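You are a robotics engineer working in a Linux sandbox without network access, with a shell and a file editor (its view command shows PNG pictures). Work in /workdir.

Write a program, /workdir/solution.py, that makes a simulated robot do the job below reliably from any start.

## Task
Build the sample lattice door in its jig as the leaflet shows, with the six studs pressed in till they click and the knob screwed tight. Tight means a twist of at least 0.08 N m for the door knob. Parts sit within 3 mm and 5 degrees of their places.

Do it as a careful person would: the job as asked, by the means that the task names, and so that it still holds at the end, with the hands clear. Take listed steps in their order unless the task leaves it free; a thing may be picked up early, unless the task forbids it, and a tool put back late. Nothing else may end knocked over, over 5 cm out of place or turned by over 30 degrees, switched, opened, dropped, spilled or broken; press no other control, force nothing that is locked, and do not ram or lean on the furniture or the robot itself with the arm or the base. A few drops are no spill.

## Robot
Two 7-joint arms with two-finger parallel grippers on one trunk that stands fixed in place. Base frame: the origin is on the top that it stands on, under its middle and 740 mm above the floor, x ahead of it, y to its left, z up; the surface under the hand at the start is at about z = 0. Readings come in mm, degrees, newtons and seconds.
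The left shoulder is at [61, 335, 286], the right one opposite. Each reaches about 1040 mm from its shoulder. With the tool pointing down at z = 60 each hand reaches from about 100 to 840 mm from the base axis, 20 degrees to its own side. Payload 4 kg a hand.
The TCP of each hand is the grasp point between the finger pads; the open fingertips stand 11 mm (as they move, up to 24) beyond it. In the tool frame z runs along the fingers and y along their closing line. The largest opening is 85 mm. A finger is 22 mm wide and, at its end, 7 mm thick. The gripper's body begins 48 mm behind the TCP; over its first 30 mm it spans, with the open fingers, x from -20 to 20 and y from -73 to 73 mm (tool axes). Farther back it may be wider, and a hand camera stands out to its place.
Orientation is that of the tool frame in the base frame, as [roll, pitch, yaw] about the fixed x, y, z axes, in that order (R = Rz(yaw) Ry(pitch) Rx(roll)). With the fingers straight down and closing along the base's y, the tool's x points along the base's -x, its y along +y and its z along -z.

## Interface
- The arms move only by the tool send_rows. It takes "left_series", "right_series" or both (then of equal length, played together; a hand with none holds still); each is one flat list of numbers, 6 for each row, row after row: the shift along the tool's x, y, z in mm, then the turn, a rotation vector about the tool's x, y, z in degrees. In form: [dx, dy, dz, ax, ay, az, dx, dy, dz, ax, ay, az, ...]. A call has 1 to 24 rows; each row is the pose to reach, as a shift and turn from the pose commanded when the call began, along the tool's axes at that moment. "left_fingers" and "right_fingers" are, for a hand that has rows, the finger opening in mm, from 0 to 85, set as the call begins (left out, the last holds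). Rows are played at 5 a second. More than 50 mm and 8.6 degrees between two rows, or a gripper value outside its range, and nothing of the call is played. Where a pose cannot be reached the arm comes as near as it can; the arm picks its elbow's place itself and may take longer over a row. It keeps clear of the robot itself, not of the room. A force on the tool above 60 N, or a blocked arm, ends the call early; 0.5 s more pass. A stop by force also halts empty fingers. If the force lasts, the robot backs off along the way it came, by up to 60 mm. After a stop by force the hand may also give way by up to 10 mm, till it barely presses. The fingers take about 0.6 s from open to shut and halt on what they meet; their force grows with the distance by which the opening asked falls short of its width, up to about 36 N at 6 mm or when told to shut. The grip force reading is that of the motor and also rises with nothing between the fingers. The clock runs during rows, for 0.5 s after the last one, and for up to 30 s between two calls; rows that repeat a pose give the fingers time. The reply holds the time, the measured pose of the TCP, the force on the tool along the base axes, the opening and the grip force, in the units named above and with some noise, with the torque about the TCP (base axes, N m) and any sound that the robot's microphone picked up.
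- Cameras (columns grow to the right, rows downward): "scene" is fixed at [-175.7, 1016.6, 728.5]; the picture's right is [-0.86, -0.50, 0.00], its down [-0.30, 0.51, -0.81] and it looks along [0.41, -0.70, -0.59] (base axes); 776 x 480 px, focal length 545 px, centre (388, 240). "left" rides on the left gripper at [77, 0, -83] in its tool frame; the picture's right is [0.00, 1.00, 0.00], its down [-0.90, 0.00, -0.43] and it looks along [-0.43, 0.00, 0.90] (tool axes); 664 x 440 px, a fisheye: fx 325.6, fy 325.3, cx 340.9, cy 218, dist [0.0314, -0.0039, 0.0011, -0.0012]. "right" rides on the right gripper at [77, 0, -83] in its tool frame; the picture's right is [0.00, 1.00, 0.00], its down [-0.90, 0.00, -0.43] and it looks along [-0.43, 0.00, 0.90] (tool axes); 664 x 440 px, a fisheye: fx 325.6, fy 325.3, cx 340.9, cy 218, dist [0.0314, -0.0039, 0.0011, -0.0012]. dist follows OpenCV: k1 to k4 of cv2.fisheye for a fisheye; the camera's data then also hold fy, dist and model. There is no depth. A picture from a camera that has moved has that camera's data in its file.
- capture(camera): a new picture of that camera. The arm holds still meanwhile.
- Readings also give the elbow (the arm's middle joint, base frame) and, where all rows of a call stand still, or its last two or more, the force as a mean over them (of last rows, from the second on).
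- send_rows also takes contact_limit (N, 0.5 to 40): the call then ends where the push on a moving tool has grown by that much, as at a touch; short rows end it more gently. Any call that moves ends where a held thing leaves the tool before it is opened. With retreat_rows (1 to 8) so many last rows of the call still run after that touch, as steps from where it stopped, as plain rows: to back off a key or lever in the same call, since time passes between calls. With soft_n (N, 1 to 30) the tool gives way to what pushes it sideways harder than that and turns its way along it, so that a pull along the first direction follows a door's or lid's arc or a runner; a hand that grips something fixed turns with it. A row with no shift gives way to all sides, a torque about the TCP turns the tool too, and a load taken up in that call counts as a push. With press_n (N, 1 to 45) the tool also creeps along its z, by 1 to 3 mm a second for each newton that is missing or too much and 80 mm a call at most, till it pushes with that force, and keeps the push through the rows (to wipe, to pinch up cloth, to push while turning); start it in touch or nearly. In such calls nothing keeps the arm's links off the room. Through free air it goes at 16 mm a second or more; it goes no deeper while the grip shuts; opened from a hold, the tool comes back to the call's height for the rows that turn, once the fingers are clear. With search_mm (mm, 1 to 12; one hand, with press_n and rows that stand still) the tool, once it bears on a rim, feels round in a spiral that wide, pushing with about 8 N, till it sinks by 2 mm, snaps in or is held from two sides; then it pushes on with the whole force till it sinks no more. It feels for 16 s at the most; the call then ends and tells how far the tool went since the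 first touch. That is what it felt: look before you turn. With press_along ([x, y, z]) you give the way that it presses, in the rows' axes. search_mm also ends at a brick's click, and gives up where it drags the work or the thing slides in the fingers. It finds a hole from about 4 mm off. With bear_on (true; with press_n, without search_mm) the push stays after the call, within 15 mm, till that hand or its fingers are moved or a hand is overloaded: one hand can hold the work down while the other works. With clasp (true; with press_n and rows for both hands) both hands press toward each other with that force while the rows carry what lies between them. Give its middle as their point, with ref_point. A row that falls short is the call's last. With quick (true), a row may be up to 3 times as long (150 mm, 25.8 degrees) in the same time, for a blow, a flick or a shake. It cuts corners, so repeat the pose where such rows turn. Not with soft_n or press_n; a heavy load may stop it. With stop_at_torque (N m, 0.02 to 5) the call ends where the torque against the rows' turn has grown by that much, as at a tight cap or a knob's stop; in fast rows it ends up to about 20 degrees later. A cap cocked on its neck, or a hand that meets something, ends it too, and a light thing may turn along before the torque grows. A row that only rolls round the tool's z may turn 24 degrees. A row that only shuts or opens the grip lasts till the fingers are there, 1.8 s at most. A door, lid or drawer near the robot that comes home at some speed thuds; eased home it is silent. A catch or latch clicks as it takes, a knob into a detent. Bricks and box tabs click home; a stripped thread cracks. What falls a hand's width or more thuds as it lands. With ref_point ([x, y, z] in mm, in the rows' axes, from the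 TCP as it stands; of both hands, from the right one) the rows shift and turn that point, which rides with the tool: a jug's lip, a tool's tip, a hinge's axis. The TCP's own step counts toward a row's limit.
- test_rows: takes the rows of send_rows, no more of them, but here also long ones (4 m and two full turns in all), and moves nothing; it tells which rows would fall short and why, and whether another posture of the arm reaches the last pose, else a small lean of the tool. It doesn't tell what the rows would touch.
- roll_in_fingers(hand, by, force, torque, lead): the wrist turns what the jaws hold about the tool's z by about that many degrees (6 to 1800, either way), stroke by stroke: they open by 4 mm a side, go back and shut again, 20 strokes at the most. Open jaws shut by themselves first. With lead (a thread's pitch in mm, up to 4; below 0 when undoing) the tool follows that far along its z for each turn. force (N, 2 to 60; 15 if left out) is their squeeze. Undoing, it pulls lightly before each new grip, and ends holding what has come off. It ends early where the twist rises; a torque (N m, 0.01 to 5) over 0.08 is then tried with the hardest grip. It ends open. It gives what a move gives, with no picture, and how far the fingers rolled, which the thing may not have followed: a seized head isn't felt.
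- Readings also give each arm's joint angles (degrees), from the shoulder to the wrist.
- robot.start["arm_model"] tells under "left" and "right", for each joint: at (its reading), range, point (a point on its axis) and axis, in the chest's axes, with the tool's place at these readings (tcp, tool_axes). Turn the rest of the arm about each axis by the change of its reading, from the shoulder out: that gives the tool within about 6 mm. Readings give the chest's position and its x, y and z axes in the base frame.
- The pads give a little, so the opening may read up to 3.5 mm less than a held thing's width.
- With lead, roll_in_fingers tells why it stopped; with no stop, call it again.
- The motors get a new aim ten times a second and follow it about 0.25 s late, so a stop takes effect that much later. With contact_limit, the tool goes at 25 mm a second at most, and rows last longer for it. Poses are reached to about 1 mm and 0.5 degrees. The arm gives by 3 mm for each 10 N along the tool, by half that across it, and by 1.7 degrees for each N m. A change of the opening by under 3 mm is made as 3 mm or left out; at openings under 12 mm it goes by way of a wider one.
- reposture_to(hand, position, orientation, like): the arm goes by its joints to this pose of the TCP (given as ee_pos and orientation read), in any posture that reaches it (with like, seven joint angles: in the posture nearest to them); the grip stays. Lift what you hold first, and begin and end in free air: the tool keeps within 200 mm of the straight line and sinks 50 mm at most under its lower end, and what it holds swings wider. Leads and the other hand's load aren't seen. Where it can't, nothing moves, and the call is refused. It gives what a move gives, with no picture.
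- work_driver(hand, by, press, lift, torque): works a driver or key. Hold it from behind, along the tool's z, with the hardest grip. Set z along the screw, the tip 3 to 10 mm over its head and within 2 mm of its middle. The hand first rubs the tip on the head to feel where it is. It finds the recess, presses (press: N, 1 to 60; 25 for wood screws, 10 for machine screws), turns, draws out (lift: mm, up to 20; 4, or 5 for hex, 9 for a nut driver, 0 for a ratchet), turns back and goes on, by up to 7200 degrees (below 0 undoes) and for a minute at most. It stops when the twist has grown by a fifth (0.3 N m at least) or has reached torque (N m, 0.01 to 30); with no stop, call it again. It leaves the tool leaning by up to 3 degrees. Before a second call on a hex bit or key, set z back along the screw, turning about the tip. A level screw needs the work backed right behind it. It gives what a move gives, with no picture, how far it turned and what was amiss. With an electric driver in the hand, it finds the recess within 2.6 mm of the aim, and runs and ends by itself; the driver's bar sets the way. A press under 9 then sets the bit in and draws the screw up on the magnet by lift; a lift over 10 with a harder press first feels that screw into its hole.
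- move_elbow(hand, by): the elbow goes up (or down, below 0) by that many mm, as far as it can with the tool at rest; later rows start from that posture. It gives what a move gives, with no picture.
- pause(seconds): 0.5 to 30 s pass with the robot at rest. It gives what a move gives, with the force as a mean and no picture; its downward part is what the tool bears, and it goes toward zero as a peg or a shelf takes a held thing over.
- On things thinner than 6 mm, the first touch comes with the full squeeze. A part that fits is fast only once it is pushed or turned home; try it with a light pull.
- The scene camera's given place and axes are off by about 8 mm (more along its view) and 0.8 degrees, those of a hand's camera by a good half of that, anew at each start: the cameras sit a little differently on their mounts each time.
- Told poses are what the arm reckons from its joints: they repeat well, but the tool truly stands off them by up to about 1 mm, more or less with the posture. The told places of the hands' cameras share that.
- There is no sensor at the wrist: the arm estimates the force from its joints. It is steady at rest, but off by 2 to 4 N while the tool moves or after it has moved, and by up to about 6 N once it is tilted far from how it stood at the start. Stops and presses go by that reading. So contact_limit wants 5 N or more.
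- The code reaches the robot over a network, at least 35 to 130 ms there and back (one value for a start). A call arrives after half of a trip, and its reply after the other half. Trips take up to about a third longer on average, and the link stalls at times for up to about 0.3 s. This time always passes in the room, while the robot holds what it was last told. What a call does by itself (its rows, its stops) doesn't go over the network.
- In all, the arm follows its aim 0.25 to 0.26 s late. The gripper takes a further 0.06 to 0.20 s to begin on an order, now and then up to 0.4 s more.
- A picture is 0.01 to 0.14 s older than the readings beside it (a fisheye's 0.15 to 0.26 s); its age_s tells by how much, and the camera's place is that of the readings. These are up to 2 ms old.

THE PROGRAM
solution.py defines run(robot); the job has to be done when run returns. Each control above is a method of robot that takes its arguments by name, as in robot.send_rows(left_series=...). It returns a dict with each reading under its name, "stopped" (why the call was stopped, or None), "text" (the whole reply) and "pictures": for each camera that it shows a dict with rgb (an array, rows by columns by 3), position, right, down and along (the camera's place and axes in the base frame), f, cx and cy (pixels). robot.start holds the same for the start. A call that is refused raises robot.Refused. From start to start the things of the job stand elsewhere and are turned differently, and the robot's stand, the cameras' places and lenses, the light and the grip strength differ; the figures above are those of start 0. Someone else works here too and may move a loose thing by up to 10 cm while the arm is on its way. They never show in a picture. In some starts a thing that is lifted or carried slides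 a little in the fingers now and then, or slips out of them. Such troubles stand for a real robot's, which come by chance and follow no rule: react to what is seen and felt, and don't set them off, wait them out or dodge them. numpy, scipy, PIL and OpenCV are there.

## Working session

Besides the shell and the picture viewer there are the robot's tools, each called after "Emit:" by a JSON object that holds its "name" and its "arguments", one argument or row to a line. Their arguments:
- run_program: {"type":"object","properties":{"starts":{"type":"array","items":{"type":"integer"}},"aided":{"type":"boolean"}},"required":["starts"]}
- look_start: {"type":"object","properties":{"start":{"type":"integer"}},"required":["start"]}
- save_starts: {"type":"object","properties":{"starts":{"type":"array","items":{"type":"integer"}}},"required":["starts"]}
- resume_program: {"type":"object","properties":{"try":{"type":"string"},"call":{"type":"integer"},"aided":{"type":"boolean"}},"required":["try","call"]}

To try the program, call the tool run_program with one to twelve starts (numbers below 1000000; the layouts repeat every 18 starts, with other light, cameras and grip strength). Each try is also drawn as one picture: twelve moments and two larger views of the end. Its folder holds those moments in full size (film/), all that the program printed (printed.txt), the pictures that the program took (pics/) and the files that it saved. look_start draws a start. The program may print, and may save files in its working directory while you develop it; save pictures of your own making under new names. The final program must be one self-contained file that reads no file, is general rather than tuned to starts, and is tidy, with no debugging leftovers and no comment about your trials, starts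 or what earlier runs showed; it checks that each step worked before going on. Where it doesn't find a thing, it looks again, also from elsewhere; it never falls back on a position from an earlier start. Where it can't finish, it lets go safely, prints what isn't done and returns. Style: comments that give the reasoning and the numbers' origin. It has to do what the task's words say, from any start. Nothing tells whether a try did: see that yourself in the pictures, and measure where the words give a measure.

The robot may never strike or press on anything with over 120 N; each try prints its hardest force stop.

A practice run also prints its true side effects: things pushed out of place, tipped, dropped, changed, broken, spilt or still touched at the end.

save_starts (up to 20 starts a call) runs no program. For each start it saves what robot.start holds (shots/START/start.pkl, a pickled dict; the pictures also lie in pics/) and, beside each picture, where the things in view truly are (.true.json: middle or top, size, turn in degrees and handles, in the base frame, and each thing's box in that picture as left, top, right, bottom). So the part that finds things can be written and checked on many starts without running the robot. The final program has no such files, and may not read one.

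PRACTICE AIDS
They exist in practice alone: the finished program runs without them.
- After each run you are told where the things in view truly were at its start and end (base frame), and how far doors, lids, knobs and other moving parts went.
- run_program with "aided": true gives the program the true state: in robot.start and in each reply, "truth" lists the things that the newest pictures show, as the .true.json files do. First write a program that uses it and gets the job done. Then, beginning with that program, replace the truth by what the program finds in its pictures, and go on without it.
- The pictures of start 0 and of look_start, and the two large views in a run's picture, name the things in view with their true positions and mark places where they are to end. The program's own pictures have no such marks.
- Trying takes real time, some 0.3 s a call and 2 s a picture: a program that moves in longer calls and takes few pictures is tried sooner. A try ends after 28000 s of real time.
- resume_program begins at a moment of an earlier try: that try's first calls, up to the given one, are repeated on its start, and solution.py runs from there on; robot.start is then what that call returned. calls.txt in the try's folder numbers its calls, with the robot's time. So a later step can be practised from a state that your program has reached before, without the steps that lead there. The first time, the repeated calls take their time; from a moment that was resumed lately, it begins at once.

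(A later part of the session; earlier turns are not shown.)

```bash
cd /workdir; cat src/a_geometry.py src/b_shapes.py
```

```text
import collections
import contextlib
import copy
import functools
import itertools
import math

import cv2
import numpy as np
from scipy.spatial.transform import Rotation

HANDS = ("left", "right")


# ---------------------------------------------------------------------------
# Poses: 4x4 matrices, in mm and degrees
# ---------------------------------------------------------------------------

def at(x=0.0, y=0.0, z=0.0):
    pose = np.eye(4)
    pose[:3, 3] = x, y, z
    return pose


def about(axis, degrees):
    c, s = math.cos(math.radians(degrees)), math.sin(math.radians(degrees))
    i, j = (axis + 1) % 3, (axis + 2) % 3
    pose = np.eye(4)
    pose[i, i], pose[i, j], pose[j, i], pose[j, j] = c, -s, s, c
    return pose


def rx(degrees):
    return about(0, degrees)


def ry(degrees):
    return about(1, degrees)


def rz(degrees):
    return about(2, degrees)


def flat(x, y, yaw, z=0.0):
    return at(x, y, z) @ rz(yaw)


def raised(pose, height):
    return at(z=height) @ pose


def yaw_of(pose):
    return math.degrees(math.atan2(pose[1, 0], pose[0, 0]))


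def inverse(pose):
    back = np.eye(4)
    back[:3, :3] = pose[:3, :3].T
    back[:3, 3] = -pose[:3, :3].T @ pose[:3, 3]
    return back


def apply(pose, points):
    return np.asarray(points, float) @ pose[:3, :3].T + pose[:3, 3]


def step_between(start, end):
    """Shift and rotation vector from one pose to another, in the first one's axes."""
    change = inverse(start) @ end
    return np.r_[change[:3, 3], Rotation.from_matrix(change[:3, :3]).as_rotvec(degrees=True)]


def stepped(pose, step):
    change = at(*step[:3])
    change[:3, :3] = Rotation.from_rotvec(step[3:], degrees=True).as_matrix()
    return pose @ change


def length(vectors):
    return np.linalg.norm(vectors, axis=-1)


def unit(vectors):
    return vectors / np.maximum(length(vectors), 1e-9)[..., None]


def grid_of(*axes):
    """All combinations of the given values, one to a row."""
    return np.stack(np.meshgrid(*axes, indexing="ij"), -1).reshape(-1, len(axes)).astype(float)


DOWN = rx(180)  # fingers down, the camera's side of the hand toward +x


# ---------------------------------------------------------------------------
# Shapes of the things
# ---------------------------------------------------------------------------

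def as_boxes(boxes):
    return np.sort(np.array(boxes, float).reshape(-1, 3, 2), axis=2)


def boxes_round(pose, boxes):
    """The upright boxes that hold these ones when they are moved to that pose."""
    corners = apply(pose, [grid_of(*box) for box in boxes])
    return np.stack([corners.min(1), corners.max(1)], -1)


def centre_of(boxes):
    return np.average(boxes.mean(2), 0, np.diff(boxes)[..., 0].prod(1))


class Blocks:
    """A union of boxes (x0, x1, y0, y1, z0, z1) in the frame `axis`, with round holes (x, y, z) in its top faces."""

    def __init__(self, boxes, holes=(), pitch=2.5):
        self.axis, self.blocks = at(), as_boxes(boxes)
        self.boxes = self.blocks
        self.holes = np.array(holes, float).reshape(-1, 3)
        axes, points, tangents = np.eye(3), [], []
        for box, axis, side_i, side_j in itertools.product(self.blocks, range(3), (0, 1), (0, 1)):
            i, j = (axis + 1) % 3, (axis + 2) % 3
            span = box[axis, 1] - box[axis, 0] - 2
            count = max(1, int(span / pitch))
            edge = np.zeros((count, 3))
            edge[:, axis] = box[axis, 0] + 1 + (np.arange(count) + 0.5) / count * span
            edge[:, i], edge[:, j] = box[i, side_i], box[j, side_j]
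            # A real edge has material in one of the four quarters round it, or in three.
            filled = sum(self.contains(edge + 0.2 * (a * axes[i] + b * axes[j])).astype(int)
                         for a in (-1, 1) for b in (-1, 1))
            points += list(edge[filled % 2 == 1])
            tangents += [axes[axis]] * int((filled % 2).sum())
        for hole, angle in itertools.product(self.holes, np.arange(12) * math.pi / 6):
            points.append(hole + HOLE_RADIUS * np.array([math.cos(angle), math.sin(angle), 0]))
            tangents.append([-math.sin(angle), math.cos(angle), 0])
        points, first = np.unique(np.round(points, 2), axis=0, return_index=True)
        self.points, self.tangents = points, np.array(tangents)[first]

    def contains(self, points):
        points = points[:, None]
        return ((points > self.blocks[..., 0]) & (points < self.blocks[..., 1])).all(2).any(1)

    def outline(self, eye):
        points = apply(self.axis, self.points)
        seen = ~self.hides(points, eye)
        return points[seen], self.tangents[seen] @ self.axis[:3, :3].T

    def hides(self, points, eye, margin=-0.05):
        points, eye = apply(inverse(self.axis), points), apply(inverse(self.axis), eye)
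        way = unit(eye - points)[:, None]
        way = np.where(np.abs(way) < 1e-9, 1e-9, way)
        near = (self.blocks[..., 0] - margin - points[:, None]) / way
        far = (self.blocks[..., 1] + margin - points[:, None]) / way
        enter, leave = np.minimum(near, far).max(2), np.maximum(near, far).min(2)
        return ((leave > enter) & (leave > 0)).any(1)


class Turned:
    """A solid of revolution about the z of the frame `axis`, with a profile (radius, z) from the bottom up."""

    def __init__(self, profile, boxes, axis=at()):
        self.profile, self.axis, self.boxes = np.array(profile, float), axis, as_boxes(boxes)

    def contains(self, points, margin=0.0):
        radii, heights = self.profile.T
        limit = np.interp(points[..., 2], heights + 1e-6 * np.arange(len(heights)), radii)
        return ((np.hypot(points[..., 0], points[..., 1]) < limit + margin)
                & (points[..., 2] > heights[0] - margin) & (points[..., 2] < heights[-1] + margin))

    def outline(self, eye):
        """The silhouette: where the line of sight grazes a flank or a rim."""
        eye = apply(inverse(self.axis), eye)
        bearing, distance = math.atan2(eye[1], eye[0]), max(math.hypot(eye[0], eye[1]), 1e-6)
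        points, tangents = [], []
        for start, end in zip(self.profile, self.profile[1:]):
            along = unit(end - start)
            cosine = (start[0] - along[0] / (along[1] + 1e-9) * (start[1] - eye[2])) / distance
            if abs(cosine) < 1:
                count = max(1, int(length(end - start) / 1.2))
                for k, side in itertools.product(range(count), (-1, 1)):
                    r, z = start + (end - start) * (k + 0.5) / count
                    angle = bearing + side * math.acos(cosine)
                    points.append((r * math.cos(angle), r * math.sin(angle), z))
                    tangents.append((along[0] * math.cos(angle), along[0] * math.sin(angle), along[1]))
        for r, z in self.profile[self.profile[:, 0] > 0]:
            for angle in np.linspace(0, 2 * math.pi, int(4 * r) + 4, endpoint=False):
                points.append((r * math.cos(angle), r * math.sin(angle), z))
                tangents.append((-math.sin(angle), math.cos(angle), 0))
        points, tangents = np.array(points), np.array(tangents)
        sight = points[:, None] + unit(eye - points)[:, None] * np.arange(-30, 30, 0.4)[:, None]
        grazing = ~self.contains(sight, -0.08).any(1)
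        points, tangents, sight = points[grazing], tangents[grazing], sight[grazing]
        # All tangents get the same sense round the silhouette, so that inside and outside are known.
        beside = 0.6 * unit(np.cross(eye - points, tangents))[:, None]
        wrong = self.contains(sight + beside).sum(1) < self.contains(sight - beside).sum(1)
        return apply(self.axis, points), np.where(wrong[:, None], -tangents, tangents) @ self.axis[:3, :3].T

    def hides(self, points, eye, margin=-0.05):
        points, eye = apply(inverse(self.axis), points), apply(inverse(self.axis), eye)
        way = unit(eye - points)
        nearest = ((np.array([0, 0, self.profile[:, 1].mean()]) - points) * way).sum(1)
        reach = np.maximum(nearest[:, None] + np.arange(-20, 20, 1.0), 0)
        return self.contains(points[:, None] + way[:, None] * reach[..., None], margin).any(1)


def between(start, end, centres, width):
    """The stretches that remain of start..end when notches of that width are cut out."""
    ends = [start] + [centre + side * width / 2 for centre in centres for side in (-1, 1)] + [end]
    return list(zip(ends[::2], ends[1::2]))


# All sizes below were measured on the parts with the hand cameras.  The door's frame has its origin
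# in the middle of the jig, x toward the head rail and y toward the hinge stile.  Each part's frame
# lies in the middle of its underside, with x along its length.
HOLE_RADIUS = 2.7
BOARD_TOP = 12.0
LAP_FLOOR = 10.0  # laps, pockets and ledges all lie at half the frame's thickness
FRAME_TOP = 20.0
STILE_Y = 71.0
RAIL_X = (-156.0, -45.0, 156.0)  # kick, lock and head rail
BAR_Y = (-20.0, 20.0)
BAR_X = (12.25, 55.5, 98.75)
PANEL_X, LATTICE_X = -100.5, 55.5
PIN_X, PIN_Y, PIN_TOP = -6.0, -2.8, 31.0
STUD_SHANK, STUD_HEAD = 16.2, 12.0
STUD_AXIS = at(z=7) @ ry(90)  # a stud's frame is that of a lying one, with x from the shank to the head
KNOB_AXIS = at(z=1) @ ry(-20) @ at(z=12) @ ry(90) @ at(z=-14.5)  # a fallen knob rests on its rim and its stem's end


def jig_shape():
    boxes = [(-190, 190, -100, 100, 0, BOARD_TOP),
             (-128, -73, -56.7, 56.7, 11, 16), (-15, 126.2, -56.7, 56.7, 11, 16)]  # the white pads
    for s in (-1, 1):  # the fences
        boxes += [(s * 170.3, s * 185, -82.5, 82.5, 11, 15),
                  (-130.5, -69.5, s * 85.3, s * 99.5, 11, 15), (29.5, 90.5, s * 85.3, s * 99.5, 11, 15)]
    return Blocks(boxes, pitch=4)


def stile_shape(inner):
    """inner: the side (+1 or -1 along y) that has the pockets for the short bars."""
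    boxes = [(-170, 170, -14, 14, 0, LAP_FLOOR), (-141.7, -59.4, -14, 14, 1, FRAME_TOP),
             (-30.5, 141.7, -14 * inner, 7.2 * inner, 1, FRAME_TOP)]
    boxes += [(a, b, -14, 14, 1, FRAME_TOP) for a, b in between(-30.5, 141.7, BAR_X, 10.8)]
    if inner > 0:
        boxes.append((PIN_X - 2, PIN_X + 2, PIN_Y - 2, PIN_Y + 2, 1, PIN_TOP))
    return Blocks(boxes, [(x, 0, LAP_FLOOR) for x in RAIL_X])


def rail_shape(right_side, left_side):
    """Each long side (-y, +y) is "plain" or takes the "muntin" (with the panels' ledge) or the "bars"."""
    boxes = [(-56.8, 56.8, -14, 14, 0, LAP_FLOOR), (-85, 85, -7.2, 7.2, LAP_FLOOR, FRAME_TOP)]
    for s, kind in ((-1, right_side), (1, left_side)):
        centres, width = {"plain": ((), 0), "muntin": ((0,), 16.4), "bars": (BAR_Y, 10.8)}[kind]
        boxes += [(a, b, 0, s * 14, LAP_FLOOR, FRAME_TOP) for a, b in between(-85, 85, centres, width)]
        if kind == "muntin":
            boxes.append((-56.8, 56.8, 0, s * 19, 0, LAP_FLOOR))
    return Blocks(boxes, [(s * STILE_Y, 0, FRAME_TOP) for s in (-1, 1)])


SHAPES = {
    "hinge stile": stile_shape(-1),
    "lock stile": stile_shape(1),
    "kick rail": rail_shape("muntin", "plain"),
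    "lock rail": rail_shape("bars", "muntin"),
    "head rail": rail_shape("plain", "bars"),
    "muntin": Blocks([(-47.7, 47.7, -8, 8, 0, 12)]),
    "panel": Blocks([(-41, 41, -24, 24, 0, 6), (-31.8, 31.8, -14.8, 14.8, 1, 17)]),
    "long bar": Blocks([(-93, 93, -5, 5, 0, 5.6)] + [
        (a, b, -5, 5, 1, 12) for a, b in between(-93, 93, (-43.25, 0, 43.25), 11.2)], pitch=2),
    "short bar": Blocks([(-63.6, 63.6, -5, 5, 5.6, 12)] + [
        (a, b, -5, 5, 0, 11) for a, b in between(-63.6, 63.6, BAR_Y, 11)], pitch=2),
    "stud": Turned([(0, -STUD_SHANK), (1.4, -STUD_SHANK), (2.8, -13.5), (2.8, 0), (6.8, 0), (6.8, 7), (6, 9.8),
                    (3.5, 11.5), (0, STUD_HEAD)],
                   [(-STUD_SHANK, 0, -2.8, 2.8, 4.2, 9.8), (0, STUD_HEAD, -6.8, 6.8, 0, 13.8)], STUD_AXIS),
    "knob": Turned([(0, 0), (6, 0), (6, 14.5), (12, 14.5), (12, 24.5), (10, 26.8), (5.5, 28.5), (0, 29)],
                   [(-6, 6, -6, 6, 0, 14.5), (-12, 12, -12, 12, 14.5, 29)]),
    # The studs' empty rack is no part of the door, but it lies among the parts and resembles them.
    "rack": Blocks([(-111, 111, -16, 16, 0, 20)]),
    "jig": jig_shape(),
    "leaflet": Blocks([(-210, 210, 0, 0.5, 0, 297)], pitch=6),  # an A3 sheet on a stand
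}


def bounds(shape):
    return shape.boxes.min((0, 2)), shape.boxes.max((0, 2))


@functools.lru_cache(None)
def rolls_of(kind):
    """The angles about its length at which a thing can lie: on those sides of its hull that have its weight over them."""
    if isinstance(SHAPES[kind], Turned):
        return (0, 90, 180) if kind == "knob" else (0,)
    boxes = SHAPES[kind].boxes
    hull = cv2.convexHull(np.vstack([grid_of(*box[1:]) for box in boxes]).astype(np.float32))[:, 0]
    sides = np.roll(hull, -1, 0) - hull
    # The weight's place is good to a millimetre.  Nothing balances on the pin's end, which is 4 mm wide.
    over = np.abs(((centre_of(boxes)[1:] - hull - sides / 2) * unit(sides)).sum(1)) < length(sides) / 2 + 1
    rolls = [-round(math.degrees(math.atan2(z, y))) for y, z in sides[over & (length(sides) > 7)]]
    # A plain block is the same either way up.
    return (0, 90) if len(boxes) == 1 else tuple(sorted(rolls, key=abs))


@functools.lru_cache(None)
def shape_of(kind, roll):
    """The shape of a thing that has rolled over by that angle, again with a level frame under its middle."""
    shape = copy.copy(SHAPES[kind])
    if roll:
        rolled = boxes_round(rx(roll), shape.boxes)
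        level = at(0, -centre_of(rolled)[1], -rolled[:, 2].min()) @ rx(roll)
        shape.axis = KNOB_AXIS if (kind, roll) == ("knob", 90) else level
        shape.boxes = boxes_round(shape.axis, shape.boxes)
    return shape


def fingertip(opening):
    """How far the fingertips stand beyond the TCP: they swing forward as they close (found by touch)."""
    return float(np.interp(opening, (0, 14, 28, 45, 65, 85), (24.8, 25.0, 24.4, 22.6, 18.6, 11.7)))


def finger_boxes(opening):
    """Both fingers with their linkages, as boxes in the tool frame (one hand seen by the other's camera)."""
    y, tip = opening / 2, fingertip(opening)
    one = np.array([(-11, 11, y, y + 7, tip - 38, tip),
                    (-8, 8, y + 6, y + 13.5, tip - 38, tip - 9),
                    (-14, 14, y, y + 28, tip - 56, tip - 33),
                    (-20, 20, y + 2, y + 14, -60, tip - 40),
                    (-19, 19, y + 12, 64 + y / 3.5, -72, tip - 56),
                    (-38, 38, 0, 40, -100, -72)])
    return np.vstack([one, one * (1, 1, -1, -1, 1, 1)])
```

```bash
cd /workdir; cat src/c_sight.py
```

```text
# ---------------------------------------------------------------------------
# Pictures, and fitting shapes to the edges in them
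# ---------------------------------------------------------------------------

CAMERA_IN_TOOL = at(77, 0, -83) @ ry(-25.5) @ rz(90)  # as the task gives it


class Frame:
    """A pose that a fit may correct."""

    def __init__(self, pose, spread=(0,) * 6):
        self.expect(pose, spread)

    def expect(self, pose, spread):
        """spread: how far the truth may lie from this pose, along and about the frame's own axes."""
        self.pose, self.expected, self.spread = pose, pose, np.array(spread, float)


class Thing(Frame):
    def __init__(self, kind, pose, spread=(0,) * 6, roll=0):
        super().__init__(pose, spread)
        self.kind, self.roll = kind, roll
        self.handled = False  # once it has been in the fingers its kind is known, but it may lie any way up

    def moved(self, pose):
        return Thing(self.kind, pose, self.spread, self.roll)

    @property
    def shape(self):
        return shape_of(self.kind, self.roll)

    @property
    def place(self):
        return self.pose[:3, 3]

    @property
    def corners(self):
        return apply(self.pose, grid_of(*zip(*bounds(self.shape))))

    @property
    def overturned(self):
        """Whether it takes two hands to set it upright; one can do that with a knob on its side."""
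        return bool(self.roll) and (self.kind, self.roll) != ("knob", 90)

    @property
    def rolls(self):
        return rolls_of(self.kind) if self.handled else (0,)

    def hides(self, points, eye, margin):
        back = inverse(self.pose)
        return self.shape.hides(apply(back, points), apply(back, eye), margin)


def camera_pose(data):
    pose = at(*data["position"])
    u, _, vt = np.linalg.svd(np.array([data["right"], data["down"], data["along"]], float).T)
    pose[:3, :3] = u @ vt
    return pose


class Picture:
    """A hand camera's picture.  mount: the Frame that corrects the camera's told place on the hand."""

    def __init__(self, data, mount, opening):
        self.rgb = np.asarray(data["rgb"], np.uint8)
        self.focal = np.array([data["f"], data["fy"]], float)
        self.centre = np.array([data["cx"], data["cy"]], float)
        self.distortion = list(data["dist"])
        self.told = camera_pose(data)
        self.mount = mount
        # The arm stands off its told pose by up to 1 mm, differently in each posture.
        self.slack = Frame(at(), (0.5, 0.5, 0.5, 0.1, 0.1, 0.1))
        self.usable = self.without_fingers(opening)

    @property
    def pose(self):
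        return self.told @ self.slack.pose @ self.mount.pose

    @property
    def eye(self):
        return self.pose[:3, 3]

    def project(self, points, pose=None):
        x, y, z = np.moveaxis(apply(inverse(self.pose if pose is None else pose), points), -1, 0)
        radius = np.hypot(x, y) + 1e-9
        angle = np.minimum(np.arctan2(radius, z), 1.5)
        scale = angle * np.polyval(self.distortion[3::-1] + [1], angle * angle) / radius
        return self.centre + self.focal * np.stack([x * scale, y * scale], -1)

    def without_fingers(self, opening):
        """A mask that leaves out the picture's rim, the lens's dark corners and the hand's own fingers."""
        rows, columns = np.indices(self.rgb.shape[:2])
        mask = (np.hypot(columns - self.centre[0], rows - self.centre[1]) < 335).astype(np.uint8)
        mask[:2] = mask[-2:] = mask[:, :2] = mask[:, -2:] = 0
        for box in finger_boxes(opening):
            corners = grid_of(*(np.linspace(low, high, 4) for low, high in box.reshape(3, 2)))
            pixels = self.project(corners, CAMERA_IN_TOOL @ self.mount.pose)
            cv2.fillConvexPoly(mask, cv2.convexHull(np.round(pixels).astype(np.int32)), 0)
        return cv2.erode(mask, np.ones((7, 7), np.uint8))

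    def sample(self, image, pixels, interpolation=cv2.INTER_LINEAR):
        """The image's values at a two-dimensional array of pixels."""
        pixels = np.clip(pixels, -9, 3000).astype(np.float32)
        return cv2.remap(image, pixels[..., 0], pixels[..., 1], interpolation)

    def slopes(self):
        """Per pixel the colour gradient's tensor (xx, xy, yy) and the gradient of yellowness."""
        image = cv2.GaussianBlur(self.rgb.astype(np.float32), (0, 0), 0.7)
        image = np.dstack([image, 200 * yellowness(image)])
        dx, dy = (cv2.Sobel(image, cv2.CV_32F, *order) / 8 for order in ((1, 0), (0, 1)))
        products = [(a[..., :3] * b[..., :3]).sum(2) for a, b in ((dx, dx), (dx, dy), (dy, dy))]
        return np.dstack(products) * self.usable[..., None], np.dstack([dx[..., 3], dy[..., 3]]) * self.usable[..., None]

    def colours(self):
        """Per pixel how surely it is not the green bench (0 to 1), and how much redder and yellower it is."""
        image = cv2.GaussianBlur(self.rgb.astype(np.float32), (0, 0), 0.8)
        logs = np.log(image + 6)
        tint = logs[..., :2] - logs[..., 1:]
        lit = (self.usable > 0) & (image[..., 1] > 35)
        # The colour cast differs by camera and across a picture; the greenest pixels are the bench's.
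        tint -= np.median(tint[lit & (tint[..., 0] <= np.percentile(tint[lit, 0], 12))], 0)
        for _ in range(2):
            bench = (lit & (length(tint) < 0.1)).astype(np.float32)[..., None]
            sums = cv2.blur(cv2.blur(np.dstack([tint * bench, bench]), (91, 91)), (91, 91))
            tint -= sums[..., :2] / (sums[..., 2:] + 0.02)
        # The bench's own mottling reaches 0.07; where red is clipped, the tint tells nothing.
        covered = np.clip((np.hypot(tint[..., 0], 0.7 * tint[..., 1]) - 0.07) / 0.08, 0, 1)
        return np.dstack([np.maximum(covered, image[..., 0] > 245), tint]).astype(np.float32)

    def shows(self, pixels):
        inside = ((pixels >= 0) & (pixels <= np.array(self.usable.shape[::-1]) - 1)).all(-1)
        index = np.round(pixels * inside[..., None]).astype(int)
        return inside & (self.usable[index[..., 1], index[..., 0]] > 0)


def yellowness(colours):
    """0 for grey and about so for the bench, 0.4 for the light wood, 0.8 for brass."""
    return 1 - 3 * (colours[..., 2] + 4) / (colours.sum(-1) + 12)


def may_hide(other, thing, eye):
    """A quick test by the two things' bounds as seen from above the eye's foot."""
    a, b = ((c[:, :2] - eye[:2]) / np.maximum(eye[2] - c[:, 2:], 1) for c in (other.corners, thing.corners))
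    return bool((a.min(0) < b.max(0)).all() and (b.min(0) < a.max(0)).all())


class Edges:
    """The edges that a thing should show in a picture, and the contrast found across each of them."""

    PITCH = 0.5  # pixels between the samples across an edge

    def __init__(self, picture, thing, others):
        self.picture, self.thing = picture, thing
        eye = picture.eye
        local, tangents = thing.shape.outline(apply(inverse(thing.pose), eye))
        points = apply(thing.pose, local)
        pixels = picture.project(points)
        along = picture.project(points + tangents @ thing.pose[:3, :3].T) - pixels
        # Under half a pixel to the millimetre an edge is too far off, or seen too much end on.
        keep = picture.shows(pixels) & (length(along) > 0.5)
        for other in others:
            if other is not thing and keep.any() and may_hide(other, thing, eye):
                keep[keep] = ~other.hides(points[keep], eye, -0.6)
        self.local, self.points, self.pixels = local[keep], points[keep], pixels[keep]
        self.lengthwise = (np.abs(tangents[keep, 0]) > 0.9) & isinstance(thing.shape, Blocks)
        self.along = unit(along[keep])
        self.across = self.along[:, ::-1] * (1, -1)
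        self.count = len(self.local)
        if self.count:
            # How far each sample moves across its edge for a millimetre along each base axis.
            self.gradient = np.stack([((picture.project(self.points + axis) - self.pixels) * self.across).sum(1)
                                      for axis in np.eye(3)], 1)

    def support(self, pixels, chosen=slice(None)):
        """0 to 1 for each sample: how clearly the picture has an edge of that direction at those pixels."""
        x, y = self.across[chosen].T
        if isinstance(self.thing.shape, Turned):
            dx, dy = np.moveaxis(self.picture.sample(self.picture.slopes[1], pixels), -1, 0)
            across, along = np.maximum(dx * x + dy * y, 0), np.abs(dx * y - dy * x)
        else:
            xx, xy, yy = np.moveaxis(self.picture.sample(self.picture.slopes[0], pixels), -1, 0)
            square = np.maximum(xx * x * x + 2 * xy * x * y + yy * y * y, 0)
            across, along = np.sqrt(square), np.sqrt(np.maximum(xx + yy - square, 0))
        clear = np.maximum(across - along, 0)
        return clear / (clear + 8)

    def contrast(self, offsets):
        picture = self.picture
        wider = offsets[0] - 0.75 + self.PITCH * np.arange(len(offsets) + 3)
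        line = self.pixels[:, None] + self.across[:, None] * wider[:, None]
        image = picture.rgb.astype(np.float32)
        colours = sum(picture.sample(image, line + k * self.along[:, None], cv2.INTER_CUBIC)
                      for k in (-1.5, 0, 1.5)) / 3
        if isinstance(self.thing.shape, Turned):
            # Highlights make strong edges inside a brass thing; its lack of blue marks the true outline.
            change = np.maximum(colours[:, :-3, 2] - colours[:, 3:, 2], 0) * 1.5
        else:
            change = length(colours[:, 3:] - colours[:, :-3])
        shown = picture.shows(line)
        return change / 1.5 * shown[:, 3:] * shown[:, :-3]

    def jacobian(self, pose):
        """Pixels across the edge for each mm and degree by which the thing moves in this frame."""
        turning = np.cross(self.points - pose[:3, 3], self.gradient) * math.pi / 180
        return np.hstack([self.gradient @ pose[:3, :3], turning @ pose[:3, :3]])

    def found(self, reach):
        """For each sample the offset of the edge that the picture shows, and how much to trust it."""
        offsets = np.arange(-reach, reach + 0.1, self.PITCH)
        c = self.contrast(offsets)
        peaks = (c[:, 1:-1] >= c[:, 2:]) & (c[:, 1:-1] > c[:, :-2])
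        merit = peaks * c[:, 1:-1] * np.exp(-(offsets[1:-1] / reach) ** 2)
        best, rows = merit.argmax(1) + 1, np.arange(self.count)
        before, peak, after = c[rows, best - 1], c[rows, best], c[rows, best + 1]
        offset = offsets[best] + self.PITCH / 2 * (before - after) / np.minimum(before - 2 * peak + after, -1e-6)
        # Two parallel edges within the blur of each other can't be told apart.
        apart = self.pixels[:, None] - self.pixels
        gap = np.abs((apart * self.across[:, None]).sum(2))
        crowded = ((gap > 0.8) & (gap < 3) & (np.abs((apart * self.along[:, None]).sum(2)) < 4)
                   & (np.abs(self.along @ self.along.T) > 0.9)).any(1)
        trust = np.clip((peak - 4) / 10, 0, 1) * (merit.max(1) > 0) * np.where(crowded, 0.1, 1)
        return np.clip(offset, -reach, reach), trust


def edges_of(pictures, things, others):
    sets = (Edges(picture, thing, others) for picture in pictures for thing in things)
    return [edges for edges in sets if edges.count >= 4]


def search(pictures, thing, others, ranges):
    """Try a grid of poses within the ranges (along and about the thing's axes) and take the best."""
    sets = edges_of(pictures, [thing], others)
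    if not sets:
        return
    # Grid steps of about two pixels, which is the width of an edge; coarser if that is too many.
    speed = np.max([np.percentile(np.abs(edges.jacobian(thing.pose)), 90, axis=0) for edges in sets], 0)
    counts = np.abs(ranges) * speed / 2
    while np.prod(2 * np.ceil(counts) + 1) > 6000:
        counts *= 0.9
    steps = grid_of(*(np.linspace(-r, r, 2 * n + 1) if n else [0] for r, n in zip(ranges, np.ceil(counts).astype(int))))
    turns = Rotation.from_rotvec(steps[:, 3:], degrees=True).as_matrix()
    score = np.zeros(len(steps))
    for edges in sets:
        chosen = slice(None, None, 1 + edges.count // 160)
        moved = np.einsum("hij,nj->hni", turns, edges.local[chosen]) + steps[:, None, :3]
        pixels = edges.picture.project(moved, inverse(thing.pose) @ edges.picture.pose)
        score += edges.support(pixels, chosen).sum(1) * chosen.step
    far = length(steps / np.maximum(ranges, 1e-6))
    thing.pose = stepped(thing.pose, steps[np.argmax(score * (1 - 0.03 * far))])


def agreement(pictures, thing, others):
    """How well the pictures bear the thing out where it is believed to be: (0 to 1, weight of evidence)."""
    sets = edges_of(pictures, [thing], others)
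    if sum(edges.count for edges in sets) < 15:
        return 0.0, 0.0
    values = np.concatenate([
        edges.support(edges.pixels + edges.across * np.array([-0.7, 0, 0.7])[:, None, None]).max(0) for edges in sets])
    # Wood grain passes for an edge along a part, so the edges across it count for more.
    lengthwise = np.concatenate([edges.lengthwise for edges in sets])
    crosswise = values[~lengthwise]
    quality = math.sqrt(values.mean() * crosswise.mean()) if len(crosswise) > 5 else 0.8 * values.mean()
    return quality, (crosswise - 0.4).sum() + 0.4 * (values[lengthwise] - 0.5).sum()


def refine(pictures, things, free, others=(), reaches=(4, 3, 2, 2)):
    """Robust least squares: move the free frames (things, mounts, slacks) till the things' edges fit."""
    column = {frame: 6 * i + np.arange(6) for i, frame in enumerate(free)}
    stiffness = 1 / np.maximum(np.concatenate([frame.spread for frame in free]), 1e-4) ** 2
    for reach in reaches:
        blocks = []
        for edges in edges_of(pictures, things, others):
            camera = -edges.jacobian(edges.picture.pose)
            slopes = {edges.thing: edges.jacobian(edges.thing.pose),
                      edges.picture.mount: camera, edges.picture.slack: camera}
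            frames = [frame for frame in slopes if frame in column]
            if frames:
                blocks.append((np.concatenate([column[frame] for frame in frames]),
                               np.hstack([slopes[frame] for frame in frames]), *edges.found(reach)))
        strain = np.concatenate([step_between(frame.pose, frame.expected) for frame in free])
        step = np.zeros(len(stiffness))
        for _ in range(6):
            normal, pull = np.diag(stiffness), stiffness * strain
            for index, jacobian, offset, trust in blocks:
                # Neighbouring samples share their errors, so each counts as if good to 1.5 pixels only.
                weight = trust / (1 + ((offset - jacobian @ step[index]) / (reach / 4)) ** 2) / 1.5 ** 2
                normal[np.ix_(index, index)] += (jacobian.T * weight) @ jacobian
                pull[index] += jacobian.T @ (weight * offset)
            step = np.linalg.solve(normal, pull)
        for frame in free:
            frame.pose = stepped(frame.pose, step[column[frame]])
```

```bash
cd /workdir; cat src/f_arms.py; cat dev/dbg.py; cat dev/build.py; cat dev/s_roll.py; cat dev/dry.sh
```

```text
# ---------------------------------------------------------------------------
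# The arms
# ---------------------------------------------------------------------------

class Mishap(Exception):
    """A step did not go as planned; the job goes on from what is seen next."""


def rows_between(start, end, shift=46.0, turn=8.2):
    """A straight way in rows of at most that shift and turn (the robot allows 50 mm and 8.6 degrees)."""
    step = step_between(start, end)
    count = max(1, math.ceil(max(length(step[:3]) / shift, length(step[3:]) / turn)))
    return [stepped(start, step * (i + 1) / count) for i in range(count)]


class Arm:
    def __init__(self, robot, name):
        self.robot, self.name = robot, name
        self.outward = 1 if name == "left" else -1
        model, chest = robot.start["arm_model"][name], at(*robot.start["chest position"])
        chest[:3, :3] = np.transpose(robot.start["chest axes"])
        self.zero, self.limits = np.array(model["at"]), np.array(model["range"], float)
        self.limits[5, 0] = 11  # through a straight wrist the arm would flip into a posture that is hard to leave
        self.points, self.axes = apply(chest, model["point"]), unit(np.array(model["axis"]) @ chest[:3, :3].T)
        self.tool = at(*model["tcp"])
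        self.tool[:3, :3] = np.transpose(model["tool_axes"])
        self.tool = chest @ self.tool
        self.shoulder = np.r_[self.points[0, :2], self.points[1, 2]]
        self.upper, self.fore = length(self.points[[3, 5]] - self.points[[1, 3]])
        self.hand = length(self.tool[:3, 3] - self.points[5])
        self.column = rod(self.shoulder * (1, 1, 0), self.shoulder + (0, 0, 50), 48 + 10)
        self.opening = 85
        # The task: a hand camera sits some 5 mm (more along its view) and half a degree off its told place.
        self.mount = Frame(at(), (4, 4, 9, 0.5, 0.5, 0.5))
        self.parked, self.rest, self.clicks = False, None, 0
        self.read(robot.start)
        self.aim = self.lately = self.pose
        self.camera = inverse(self.pose) @ camera_pose(robot.start["pictures"][name])

    # --- Readings and motion

    def read(self, reply):
        self.pose = at(*reply[f"{self.name}_ee_pos"])
        self.pose[:3, :3] = Rotation.from_euler("xyz", reply[f"{self.name}_orientation"], degrees=True).as_matrix()
        self.joints = np.array(reply[f"{self.name}_joint angles"], float)
        self.width = reply[f"{self.name}_grip_width"]
        self.text, self.stopped = reply["text"], reply["stopped"]
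        self.clicks += any(sound in self.text.partition("heard")[2] for sound in ("snap", "click"))
        self.reply = reply  # DBG

    def play(self, rows, opening=None, **options):
        """Play these poses, and tell whether they ran to their end."""
        if opening is not None:
            options[f"{self.name}_fingers"], self.opening = float(opening), opening
        rows = [row for start, end in zip([self.aim] + rows, rows) for row in rows_between(start, end, 49.0, 8.5)]
        for first in range(0, len(rows), 24):
            way = [self.aim] + rows[first:first + 24]
            series = [float(value) for row in way[1:] for value in step_between(self.aim, row)]
            self.read(self.robot.send_rows(**{f"{self.name}_series": series}, **options))
            # Whatever stops the arm has happened some two rows earlier.
            self.lately = way[max(0, np.argmin([length((row - self.pose)[:3, 3]) for row in way]) - 2)]
            self.aim = way[-1]
            trace_move(self, self.aim, options)  # DBG
            # Rows count from the robot's own aim, which a stop, a press or a limit changes unasked.
            if self.stopped or "press_n" in options or length(self.pose[:3, 3] - self.aim[:3, 3]) > 6:
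                self.aim = self.pose
            if self.stopped:
                break
        return not self.stopped

    def move(self, goal, shift=46.0, **options):
        """Straight to the goal; the repeated row lets the arm, which is 0.25 s late, come to rest."""
        return self.play(rows_between(self.aim, goal, shift) + [goal], **options)

    def glide(self, rows, **options):
        """Rows through free air, where nothing should stop the arm."""
        if not self.play(rows + rows[-1:], **options):
            raise Mishap(f"the {self.name} arm was stopped: {self.stopped}")

    def arrive(self, goal, shift=46.0, within=0.8, **options):
        """Go straight to a pose in free air, and correct what the arm is still off when it has come to rest."""
        self.glide(rows_between(self.aim, goal, shift), **options)
        for attempt in range(4):
            miss = step_between(self.pose, goal)
            if max(length(miss[:3]), 1.5 * length(miss[3:])) < within:
                return
            self.aim = self.pose if attempt % 2 else self.aim
            self.glide(rows_between(self.aim, goal))
        if length(self.pose[:3, 3] - goal[:3, 3]) > within + 1.5:
            raise Mishap(f"the {self.name} arm does not get to its goal")

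    def press(self, force, rows):
        """Play the rows while pushing straight down."""
        self.play(rows, press_n=float(force), press_along=[float(value) for value in -self.aim[2, :3]])

    def rub(self, force, centre, reach):
        """Press lightly and go round in a widening spiral, so that a part drops in as it passes its place."""
        rows = []
        for i in range(24):
            radius, angle = reach * min(1, (i + 3) / 12) * (i < 22), i * 2 * math.pi / 7
            sway = flat(radius * math.cos(angle), radius * math.sin(angle), radius / 4 * math.sin(i * 1.4))
            rows.append(at(*centre) @ sway @ at(*-centre) @ self.aim)
        self.press(force, rows)

    def lift(self, height, shift=15.0, **options):
        self.glide(rows_between(self.aim, raised(self.aim, height), shift), **options)

    def set_fingers(self, opening):
        self.play([self.aim], opening)

    def picture(self):
        picture = Picture(self.robot.capture(camera=self.name)["pictures"][self.name], self.mount, self.width)
        self.pose = picture.told @ inverse(self.camera)
        trace_picture(self, picture)  # DBG
        return picture

    def take_posture(self, joints):
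        """Aloft, change over to this posture by the joints: a turn in rows also swings the elbow down sideways."""
        if np.abs(joints - self.joints).max() > 12:
            pose = self.chain(joints)[0]
            self.read(self.robot.reposture_to(
                hand=self.name, position=pose[:3, 3].tolist(), like=joints.tolist(),
                orientation=Rotation.from_matrix(pose[:3, :3]).as_euler("xyz", degrees=True).tolist()))
            self.aim = self.pose
            trace_move(self, pose, {"posture": joints.round().tolist()})  # DBG

    # --- Kinematics, from the robot's own arm model

    def chain(self, joints):
        """The tool's pose, and each joint's point and axis, at these readings."""
        turns = Rotation.from_rotvec(self.axes * (joints - self.zero)[:, None], degrees=True).as_matrix()
        pose, points, axes = at(), [], []
        for point, axis, turn in zip(self.points, self.axes, turns):
            points.append(apply(pose, point))
            axes.append(pose[:3, :3] @ axis)
            pose[:3, :3] = pose[:3, :3] @ turn
            pose[:3, 3] = points[-1] - pose[:3, :3] @ point
        return pose @ self.tool, np.array(points), np.array(axes)

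    def links(self, joints):
        """Upper arm and forearm, 50 mm thick round their axes, with 10 mm to spare."""
        points = self.chain(joints)[1]
        return sum((rod(a - 40 * unit(b - a), b + 40 * unit(b - a), 60) for a, b in (points[[1, 3]], points[[3, 5]])),
                   Solids())

    def body(self, joints):
        return self.links(joints) + hand_solids(85).along([self.chain(joints)[0] @ rz(turn) for turn in range(0, 360, 60)])

    def present(self):
        return self.links(self.joints) + hand_solids(round(self.width)).along(self.pose)

    def ease(self, pose):
        """Degrees left to the elbow's and the wrist's limits at this pose, with the elbow up."""
        wrist = pose[:3, 3] - self.hand * pose[:3, 2] - self.shoulder
        cosine = (wrist @ wrist - self.upper ** 2 - self.fore ** 2) / (2 * self.upper * self.fore)
        elbow = math.acos(np.clip(cosine, -1, 1))
        slope = math.atan2(wrist[2], length(wrist[:2])) - math.atan2(self.upper * math.sin(elbow),
                                                                     self.fore + self.upper * cosine)
        forearm = np.r_[unit(wrist[:2]) * math.cos(slope), math.sin(slope)]
        bend = math.degrees(math.acos(np.clip(forearm @ pose[:3, 2], -1, 1)))
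        # Nearly stretched, and with the wrist nearly straight, the arm can't move every way.
        return min(self.limits[3, 1] - math.degrees(elbow), math.degrees(elbow) - 12, self.limits[5, 1] - bend, bend - 15)

    def follow(self, joints, rows, care=1.0):
        """The postures in which the robot plays these rows (it takes the least joint motion), or None."""
        postures = []
        for row in rows:
            before = joints
            for _ in range(3):
                pose, points, axes = self.chain(joints)
                error = np.r_[(row - pose)[:3, 3] / 1000, Rotation.from_matrix((row @ inverse(pose))[:3, :3]).as_rotvec()]
                jacobian = np.hstack([np.cross(axes, pose[:3, 3] - points) / 1000, axes]).T
                joints = joints + np.degrees(
                    jacobian.T @ np.linalg.solve(jacobian @ jacobian.T + 1e-5 * np.eye(6), error))
            spare, had = (np.minimum(q - self.limits[:, 0], self.limits[:, 1] - q) for q in (joints, before))
            # The joints about the arm's length turn out up to some 10 degrees off this forecast.
            if length(error) > 0.005 or np.abs(joints - before).max() > 30 or (
                    (spare < np.multiply(care, (10, 5, 10, 1.5, 10, 4, 12))) & (spare < had - 0.2)).any():
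                return None
            postures.append(joints)
        return postures

    def polar(self, pose):
        """The pose as the wrist's bearing and distance, the TCP's height, and the tool's lean and twist."""
        wrist = pose[:3, 3] - self.hand * pose[:3, 2] - self.shoulder
        bearing = math.degrees(math.atan2(wrist[1], wrist[0]))
        local = rz(-bearing) @ pose
        lean = unit(np.array([local[1, 2], -local[0, 2], 0])) * math.degrees(math.acos(np.clip(-local[2, 2], -1, 1)))
        twist = yaw_of(stepped(at(), np.r_[0, 0, 0, -lean]) @ local)
        return np.array([bearing, length(wrist[:2]), pose[2, 3], lean[0], lean[1], twist])

    def from_polar(self, values):
        bearing, distance, height, lean_x, lean_y, twist = values
        wrist = flat(*self.shoulder[:2], bearing) @ at(distance)
        pose = stepped(wrist, np.array([0, 0, 0, lean_x, lean_y, 0])) @ rz(twist) @ DOWN @ at(z=self.hand)
        pose[2, 3] = height
        return pose

    def swing(self, corners, shift):
        """Rows through these polar corners, evenly spaced within the limits of a row."""
        rows = []
        for start, end in zip(corners, corners[1:]):
            probes = [self.from_polar(start + (end - start) * part) for part in np.linspace(0, 1, 6)]
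            steps = np.array([step_between(a, b) for a, b in zip(probes, probes[1:])])
            count = math.ceil(5 * max(length(steps[:, :3]).max() / shift, length(steps[:, 3:]).max() / 7.8))
            rows += [self.from_polar(start + (end - start) * (i + 1) / count) for i in range(count)]
        return rows

    def route(self, joints, start, end, carried, obstacles, shift=44.0, care=1.0):
        """Rows from start to end that touch nothing, and the posture they end in; None if there are none."""
        # Where it starts within the margin round a thing, it only has to get no nearer.
        everything = obstacles + self.column
        allowed, for_links = (np.minimum(0, body.gaps(others, 1) - 0.5) for body, others in (
            (carried.along(start), everything), (self.links(joints), obstacles)))
        if (carried.along(end).gaps(everything, 1) < allowed).any():
            return None
        a, goal = self.polar(start), self.polar(end)
        # The twist goes into the last joint, so only one way round may stay within its range.
        twists = sorted((goal[5] + full for full in (-360, 0, 360)), key=lambda twist: abs(twist - a[5]))[:2]
        for twist in twists:
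            b, failures = np.r_[goal[:5], twist], 0
            for corners in detours(a, b):
                rows = self.swing(corners, shift) + [end]
                if (carried.along(rows).gaps(everything, 1) < allowed).any():
                    continue
                postures = self.follow(joints, rows, care)
                if postures and (sum(map(self.links, postures[::-3]), Solids()).gaps(obstacles, 1) >= for_links).all():
                    return rows, postures[-1]
                failures += 1
                if failures == 4:
                    break
        return None

    def way_to(self, end, carried, obstacles, shift=44.0):
        """A route from where the arm is; if need be, one that uses up more of the joints' spare range."""
        routes = (self.route(self.joints, self.aim, end, carried, obstacles, shift, care) for care in (1.0, 0.3))
        return next(filter(None, routes), None)


def detours(a, b):
    """Ways between two polar poses, the plainest and lowest first."""
    yield [a, b]
    for rise, out in sorted(itertools.product((0, 50, 130, 220), (0, -90, 90, -180, 180)),
                            key=lambda detour: 2.5 * detour[0] + abs(detour[1])):
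        shift = np.array([0, out, rise, 0, 0, 0])
        yield [a, (a + b) / 2 + shift, b]
        yield [a, a + shift, b + shift, b]
        for part in (0.5, 1, 0):
            # Keep the heading on the way, and do all the turning at one spot.
            spot = (a + (b - a) * part + shift)[:3]
            yield [a] + [np.r_[spot, end[3:5], end[5] + end[0] - spot[0]] for end in (a, b)] + [b]


# ---- development only ----
import pickle, time, traceback
np.set_printoptions(precision=1, suppress=True, linewidth=220)
_LOG = []
_ST = {"clock": 0.0, "n": 0}
def trace(*a):
    if not _LOG: _LOG.append(open("log.txt", "w"))
    print("%6.1f" % _ST["clock"], *[round(float(x), 2) if isinstance(x, (float, np.floating)) else x for x in a], file=_LOG[0], flush=True)
def _extra(text):
    return [l[:300] for l in text.split("\n") if l.strip() and not l.startswith(("clock", "left_", "right_", "chest", "left joints", "right joints", "stops so far"))]
def trace_move(arm, aim, options):
    r = arm.reply; _ST["clock"] = r["clock"]; d = arm.pose[:3, 3] - aim[:3, 3]
    if r["clock"] > _ST.get("cap", 2500): raise _Cap()
    o = {k[:7]: v for k, v in options.items() if k not in ("press_along", "ref_point")}
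    trace("  .", arm.name[0], arm.pose[:3, 3], "d", d, round(length(step_between(aim, arm.pose)[3:]), 1), "F", np.array(r[arm.name + "_force"]), "w", arm.width, *(["M", str(r[arm.name + "_moment"]), "g", r[arm.name + "_grasp_force"]] if _ST.get("M") else []), o or "", np.round(arm.joints).astype(int), _extra(arm.text) or "")
_PICS = []
def trace_picture(arm, picture):
    _ST["n"] += 1; picture.number = _ST["n"]; _PICS.append((arm.name, arm.width, arm.pose, arm.mount.pose)); trace("  picture", _ST["n"], arm.name)
    pickle.dump(_PICS, open("pics.pk", "wb"))
def dump(bench, name="state.pk"):
    pickle.dump({"jig": bench.jig.pose, "leaflet": bench.leaflet, "loose": [(t.kind, t.pose) for t in bench.loose], "fitted": [(t.kind, t.pose) for t in bench.fitted], "mounts": [a.mount.pose for a in bench.arms]}, open(name, "wb"))
def maybe_drop(job, plan, rows): pass
class _Cap(BaseException): pass
_run = run
def run(robot):
    try: _run(robot)
    except _Cap: print("CAP")
import glob,sys,re
src=''.join(open(f).read() for f in sorted(glob.glob('/workdir/src/[a-z]_*.py')))
if sys.argv[1:]==['final']: src=''.join(l for l in src.splitlines(True) if '# DBG' not in l)
else: src+=open('/workdir/dev/dbg.py').read()+''.join(open('/workdir/dev/'+f).read() for f in sys.argv[1:])
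open('/workdir/solution.py','w').write(src); compile(src,'solution.py','exec'); print(len(src.splitlines()),'lines')

_ST["cap"] = 620
def _roll(job, thing, roll):
    global grasps_for
    kind = thing.kind
    for n in range(2):
        job.ways = {}; plan = job.first_passable(job.options(thing, [thing.pose], grasps_for(kind, 0, True)))
        job.go(plan.arm, plan.approach, plan.wide)
        if not n and not job.inspect(thing, plan.arm.picture(), list(FAMILY_OF[kind].kinds)): raise Mishap("moved")
    kind = thing.kind; roll = rolls_of(kind)[1:][roll % (len(rolls_of(kind)) - 1)]; trace("TEST", kind, roll)
    job.pick(plan); axis = shape_of(kind, roll).axis; own = {}
    for g in rolled_grasps(kind, roll):
        h = copy.copy(g); h.pose = h.taking = inverse(axis) @ g.pose; own[h] = g
    old = grasps_for; grasps_for = lambda *a: list(own)
    try: plans = job.plan_to_hand_over(job.held)
    finally: grasps_for = old
    trace("HAND-OVER test", plans[1].pick[:3, 3])
    job.hand_over(*plans); g = own[plans[1].grasp]; taker = plans[1].arm
    t = Thing(kind, taker.pose @ inverse(g.pose), roll=roll); t.handled = True
    job.held = Plan(taker, t, g, g.width + 12, t.pose); job.put_aside(job.held)
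    if t in job.loose: job.loose.remove(t); job.lost = t; job.find_lost()
def _build(job):
    job.persist(lambda: job.surveyed, job.first_survey, 3); dump(job)
    rng = np.random.default_rng(int(abs(job.robot.start["left_ee_pos"][0] * 10) + abs(job.robot.start["right_ee_pos"][1] * 10)))
    for kind in rng.choice(["lock stile", "lock stile", "hinge stile", "kick rail", "lock rail", "head rail", "muntin", "panel", "long bar", "short bar", "short bar"], 2, False):
        try: _roll(job, next(t for t in job.loose if t.kind in FAMILY_OF[kind].kinds), int(rng.integers(12)))
        except Exception as e: trace("TEST FAILED", traceback.format_exc()[-300:]); job.recover()
        rolled = lambda: [t for t in job.loose if t.overturned]
        job.persist(lambda: not rolled() and not job.lost, lambda: job.find_lost() if job.lost else job.fit_next([s for s in itertools.chain(*job.steps) if s.kind == rolled()[0].kind], rolled()[:1]), 4)
        t = job.loose[-1]; job.inspect(t, job.look(t.place, 190), [t.kind]); trace("RESULT", t.kind, t.roll)
Job.build = _build
#!/bin/bash
# dry.sh starts... : two at a time, 150 s each at most
cd /workdir/dev; python3 -c "import lib"; printf '%s\n' "$@" | xargs -P2 -I{} sh -c 'timeout 280 python3 t11.py {} 2>&1 | tail -1 | grep . || echo {} TIMEOUT'
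```

```bash
cd /workdir; ls dev/ runs | head -150; for f in dev/s_*.py; do echo "== $f"; wc -l $f; done; grep -l maybe_drop dev/*.py
```

```text
dev/:
all.pk
base0.py
base1.py
build.py
dbg.py
dry.sh
ed.py
ex1.py
ex2.py
ex3.py
ex4.py
ex5.py
fake.py
jig.pk
jig2.pk
kin0.py
lg.sh
lib.py
m1.py
m2.py
m3.py
meas.py
mon.sh
mv.sh
plot.py
r_survey.py
r_x5.py
r_x6.py
s_roll.py
st.py
t1.py
t10.py
t11.py
t11b.py
t12.py
t13.py
t14.py
t15.py
t16.py
t17.py
t18.py
t19.py
t2.py
t20.py
t21.py
t22.py
t23.py
t24.py
t25.py
t26.py
t27.py
t28.py
t29.py
t3.py
t30.py
t31.py
t32.py
t33.py
t34.py
t4.py
t40.py
t41.py
t42.py
t43.py
t44.py
t45.py
t46.py
t47.py
t5.py
t50.py
t51.py
t52.py
t53.py
t54.py
t55.py
t6.py
t7.py
t8.py
t9.py
vis0.py
x1.py
x2.py
x3.py
x4.py
xb.py

runs:
002_start16
003_start16
004_start16
005_start16
006_start16
007_start0
007_start15
007_start17
007_start5
008_start16
009_start16
010_start16
011_start16
012_start0
012_start1
012_start10
012_start13
012_start15
012_start16
012_start17
012_start5
012_start8
013_start11
013_start12
013_start14
013_start2
013_start3
013_start4
013_start5
013_start6
013_start7
013_start9
014_start10
014_start16
014_start2
014_start3
014_start7
015_start15
015_start2
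015_start3
015_start7
016_start15
016_start6
017_start15
017_start6
018_start0
018_start1
018_start10
018_start13
018_start16
018_start17
018_start2
018_start3
018_start4
018_start5
018_start7
018_start9
019_start1
019_start11
019_start12
019_start14
019_start4
== dev/s_roll.py
31 dev/s_roll.py
dev/dbg.py
```

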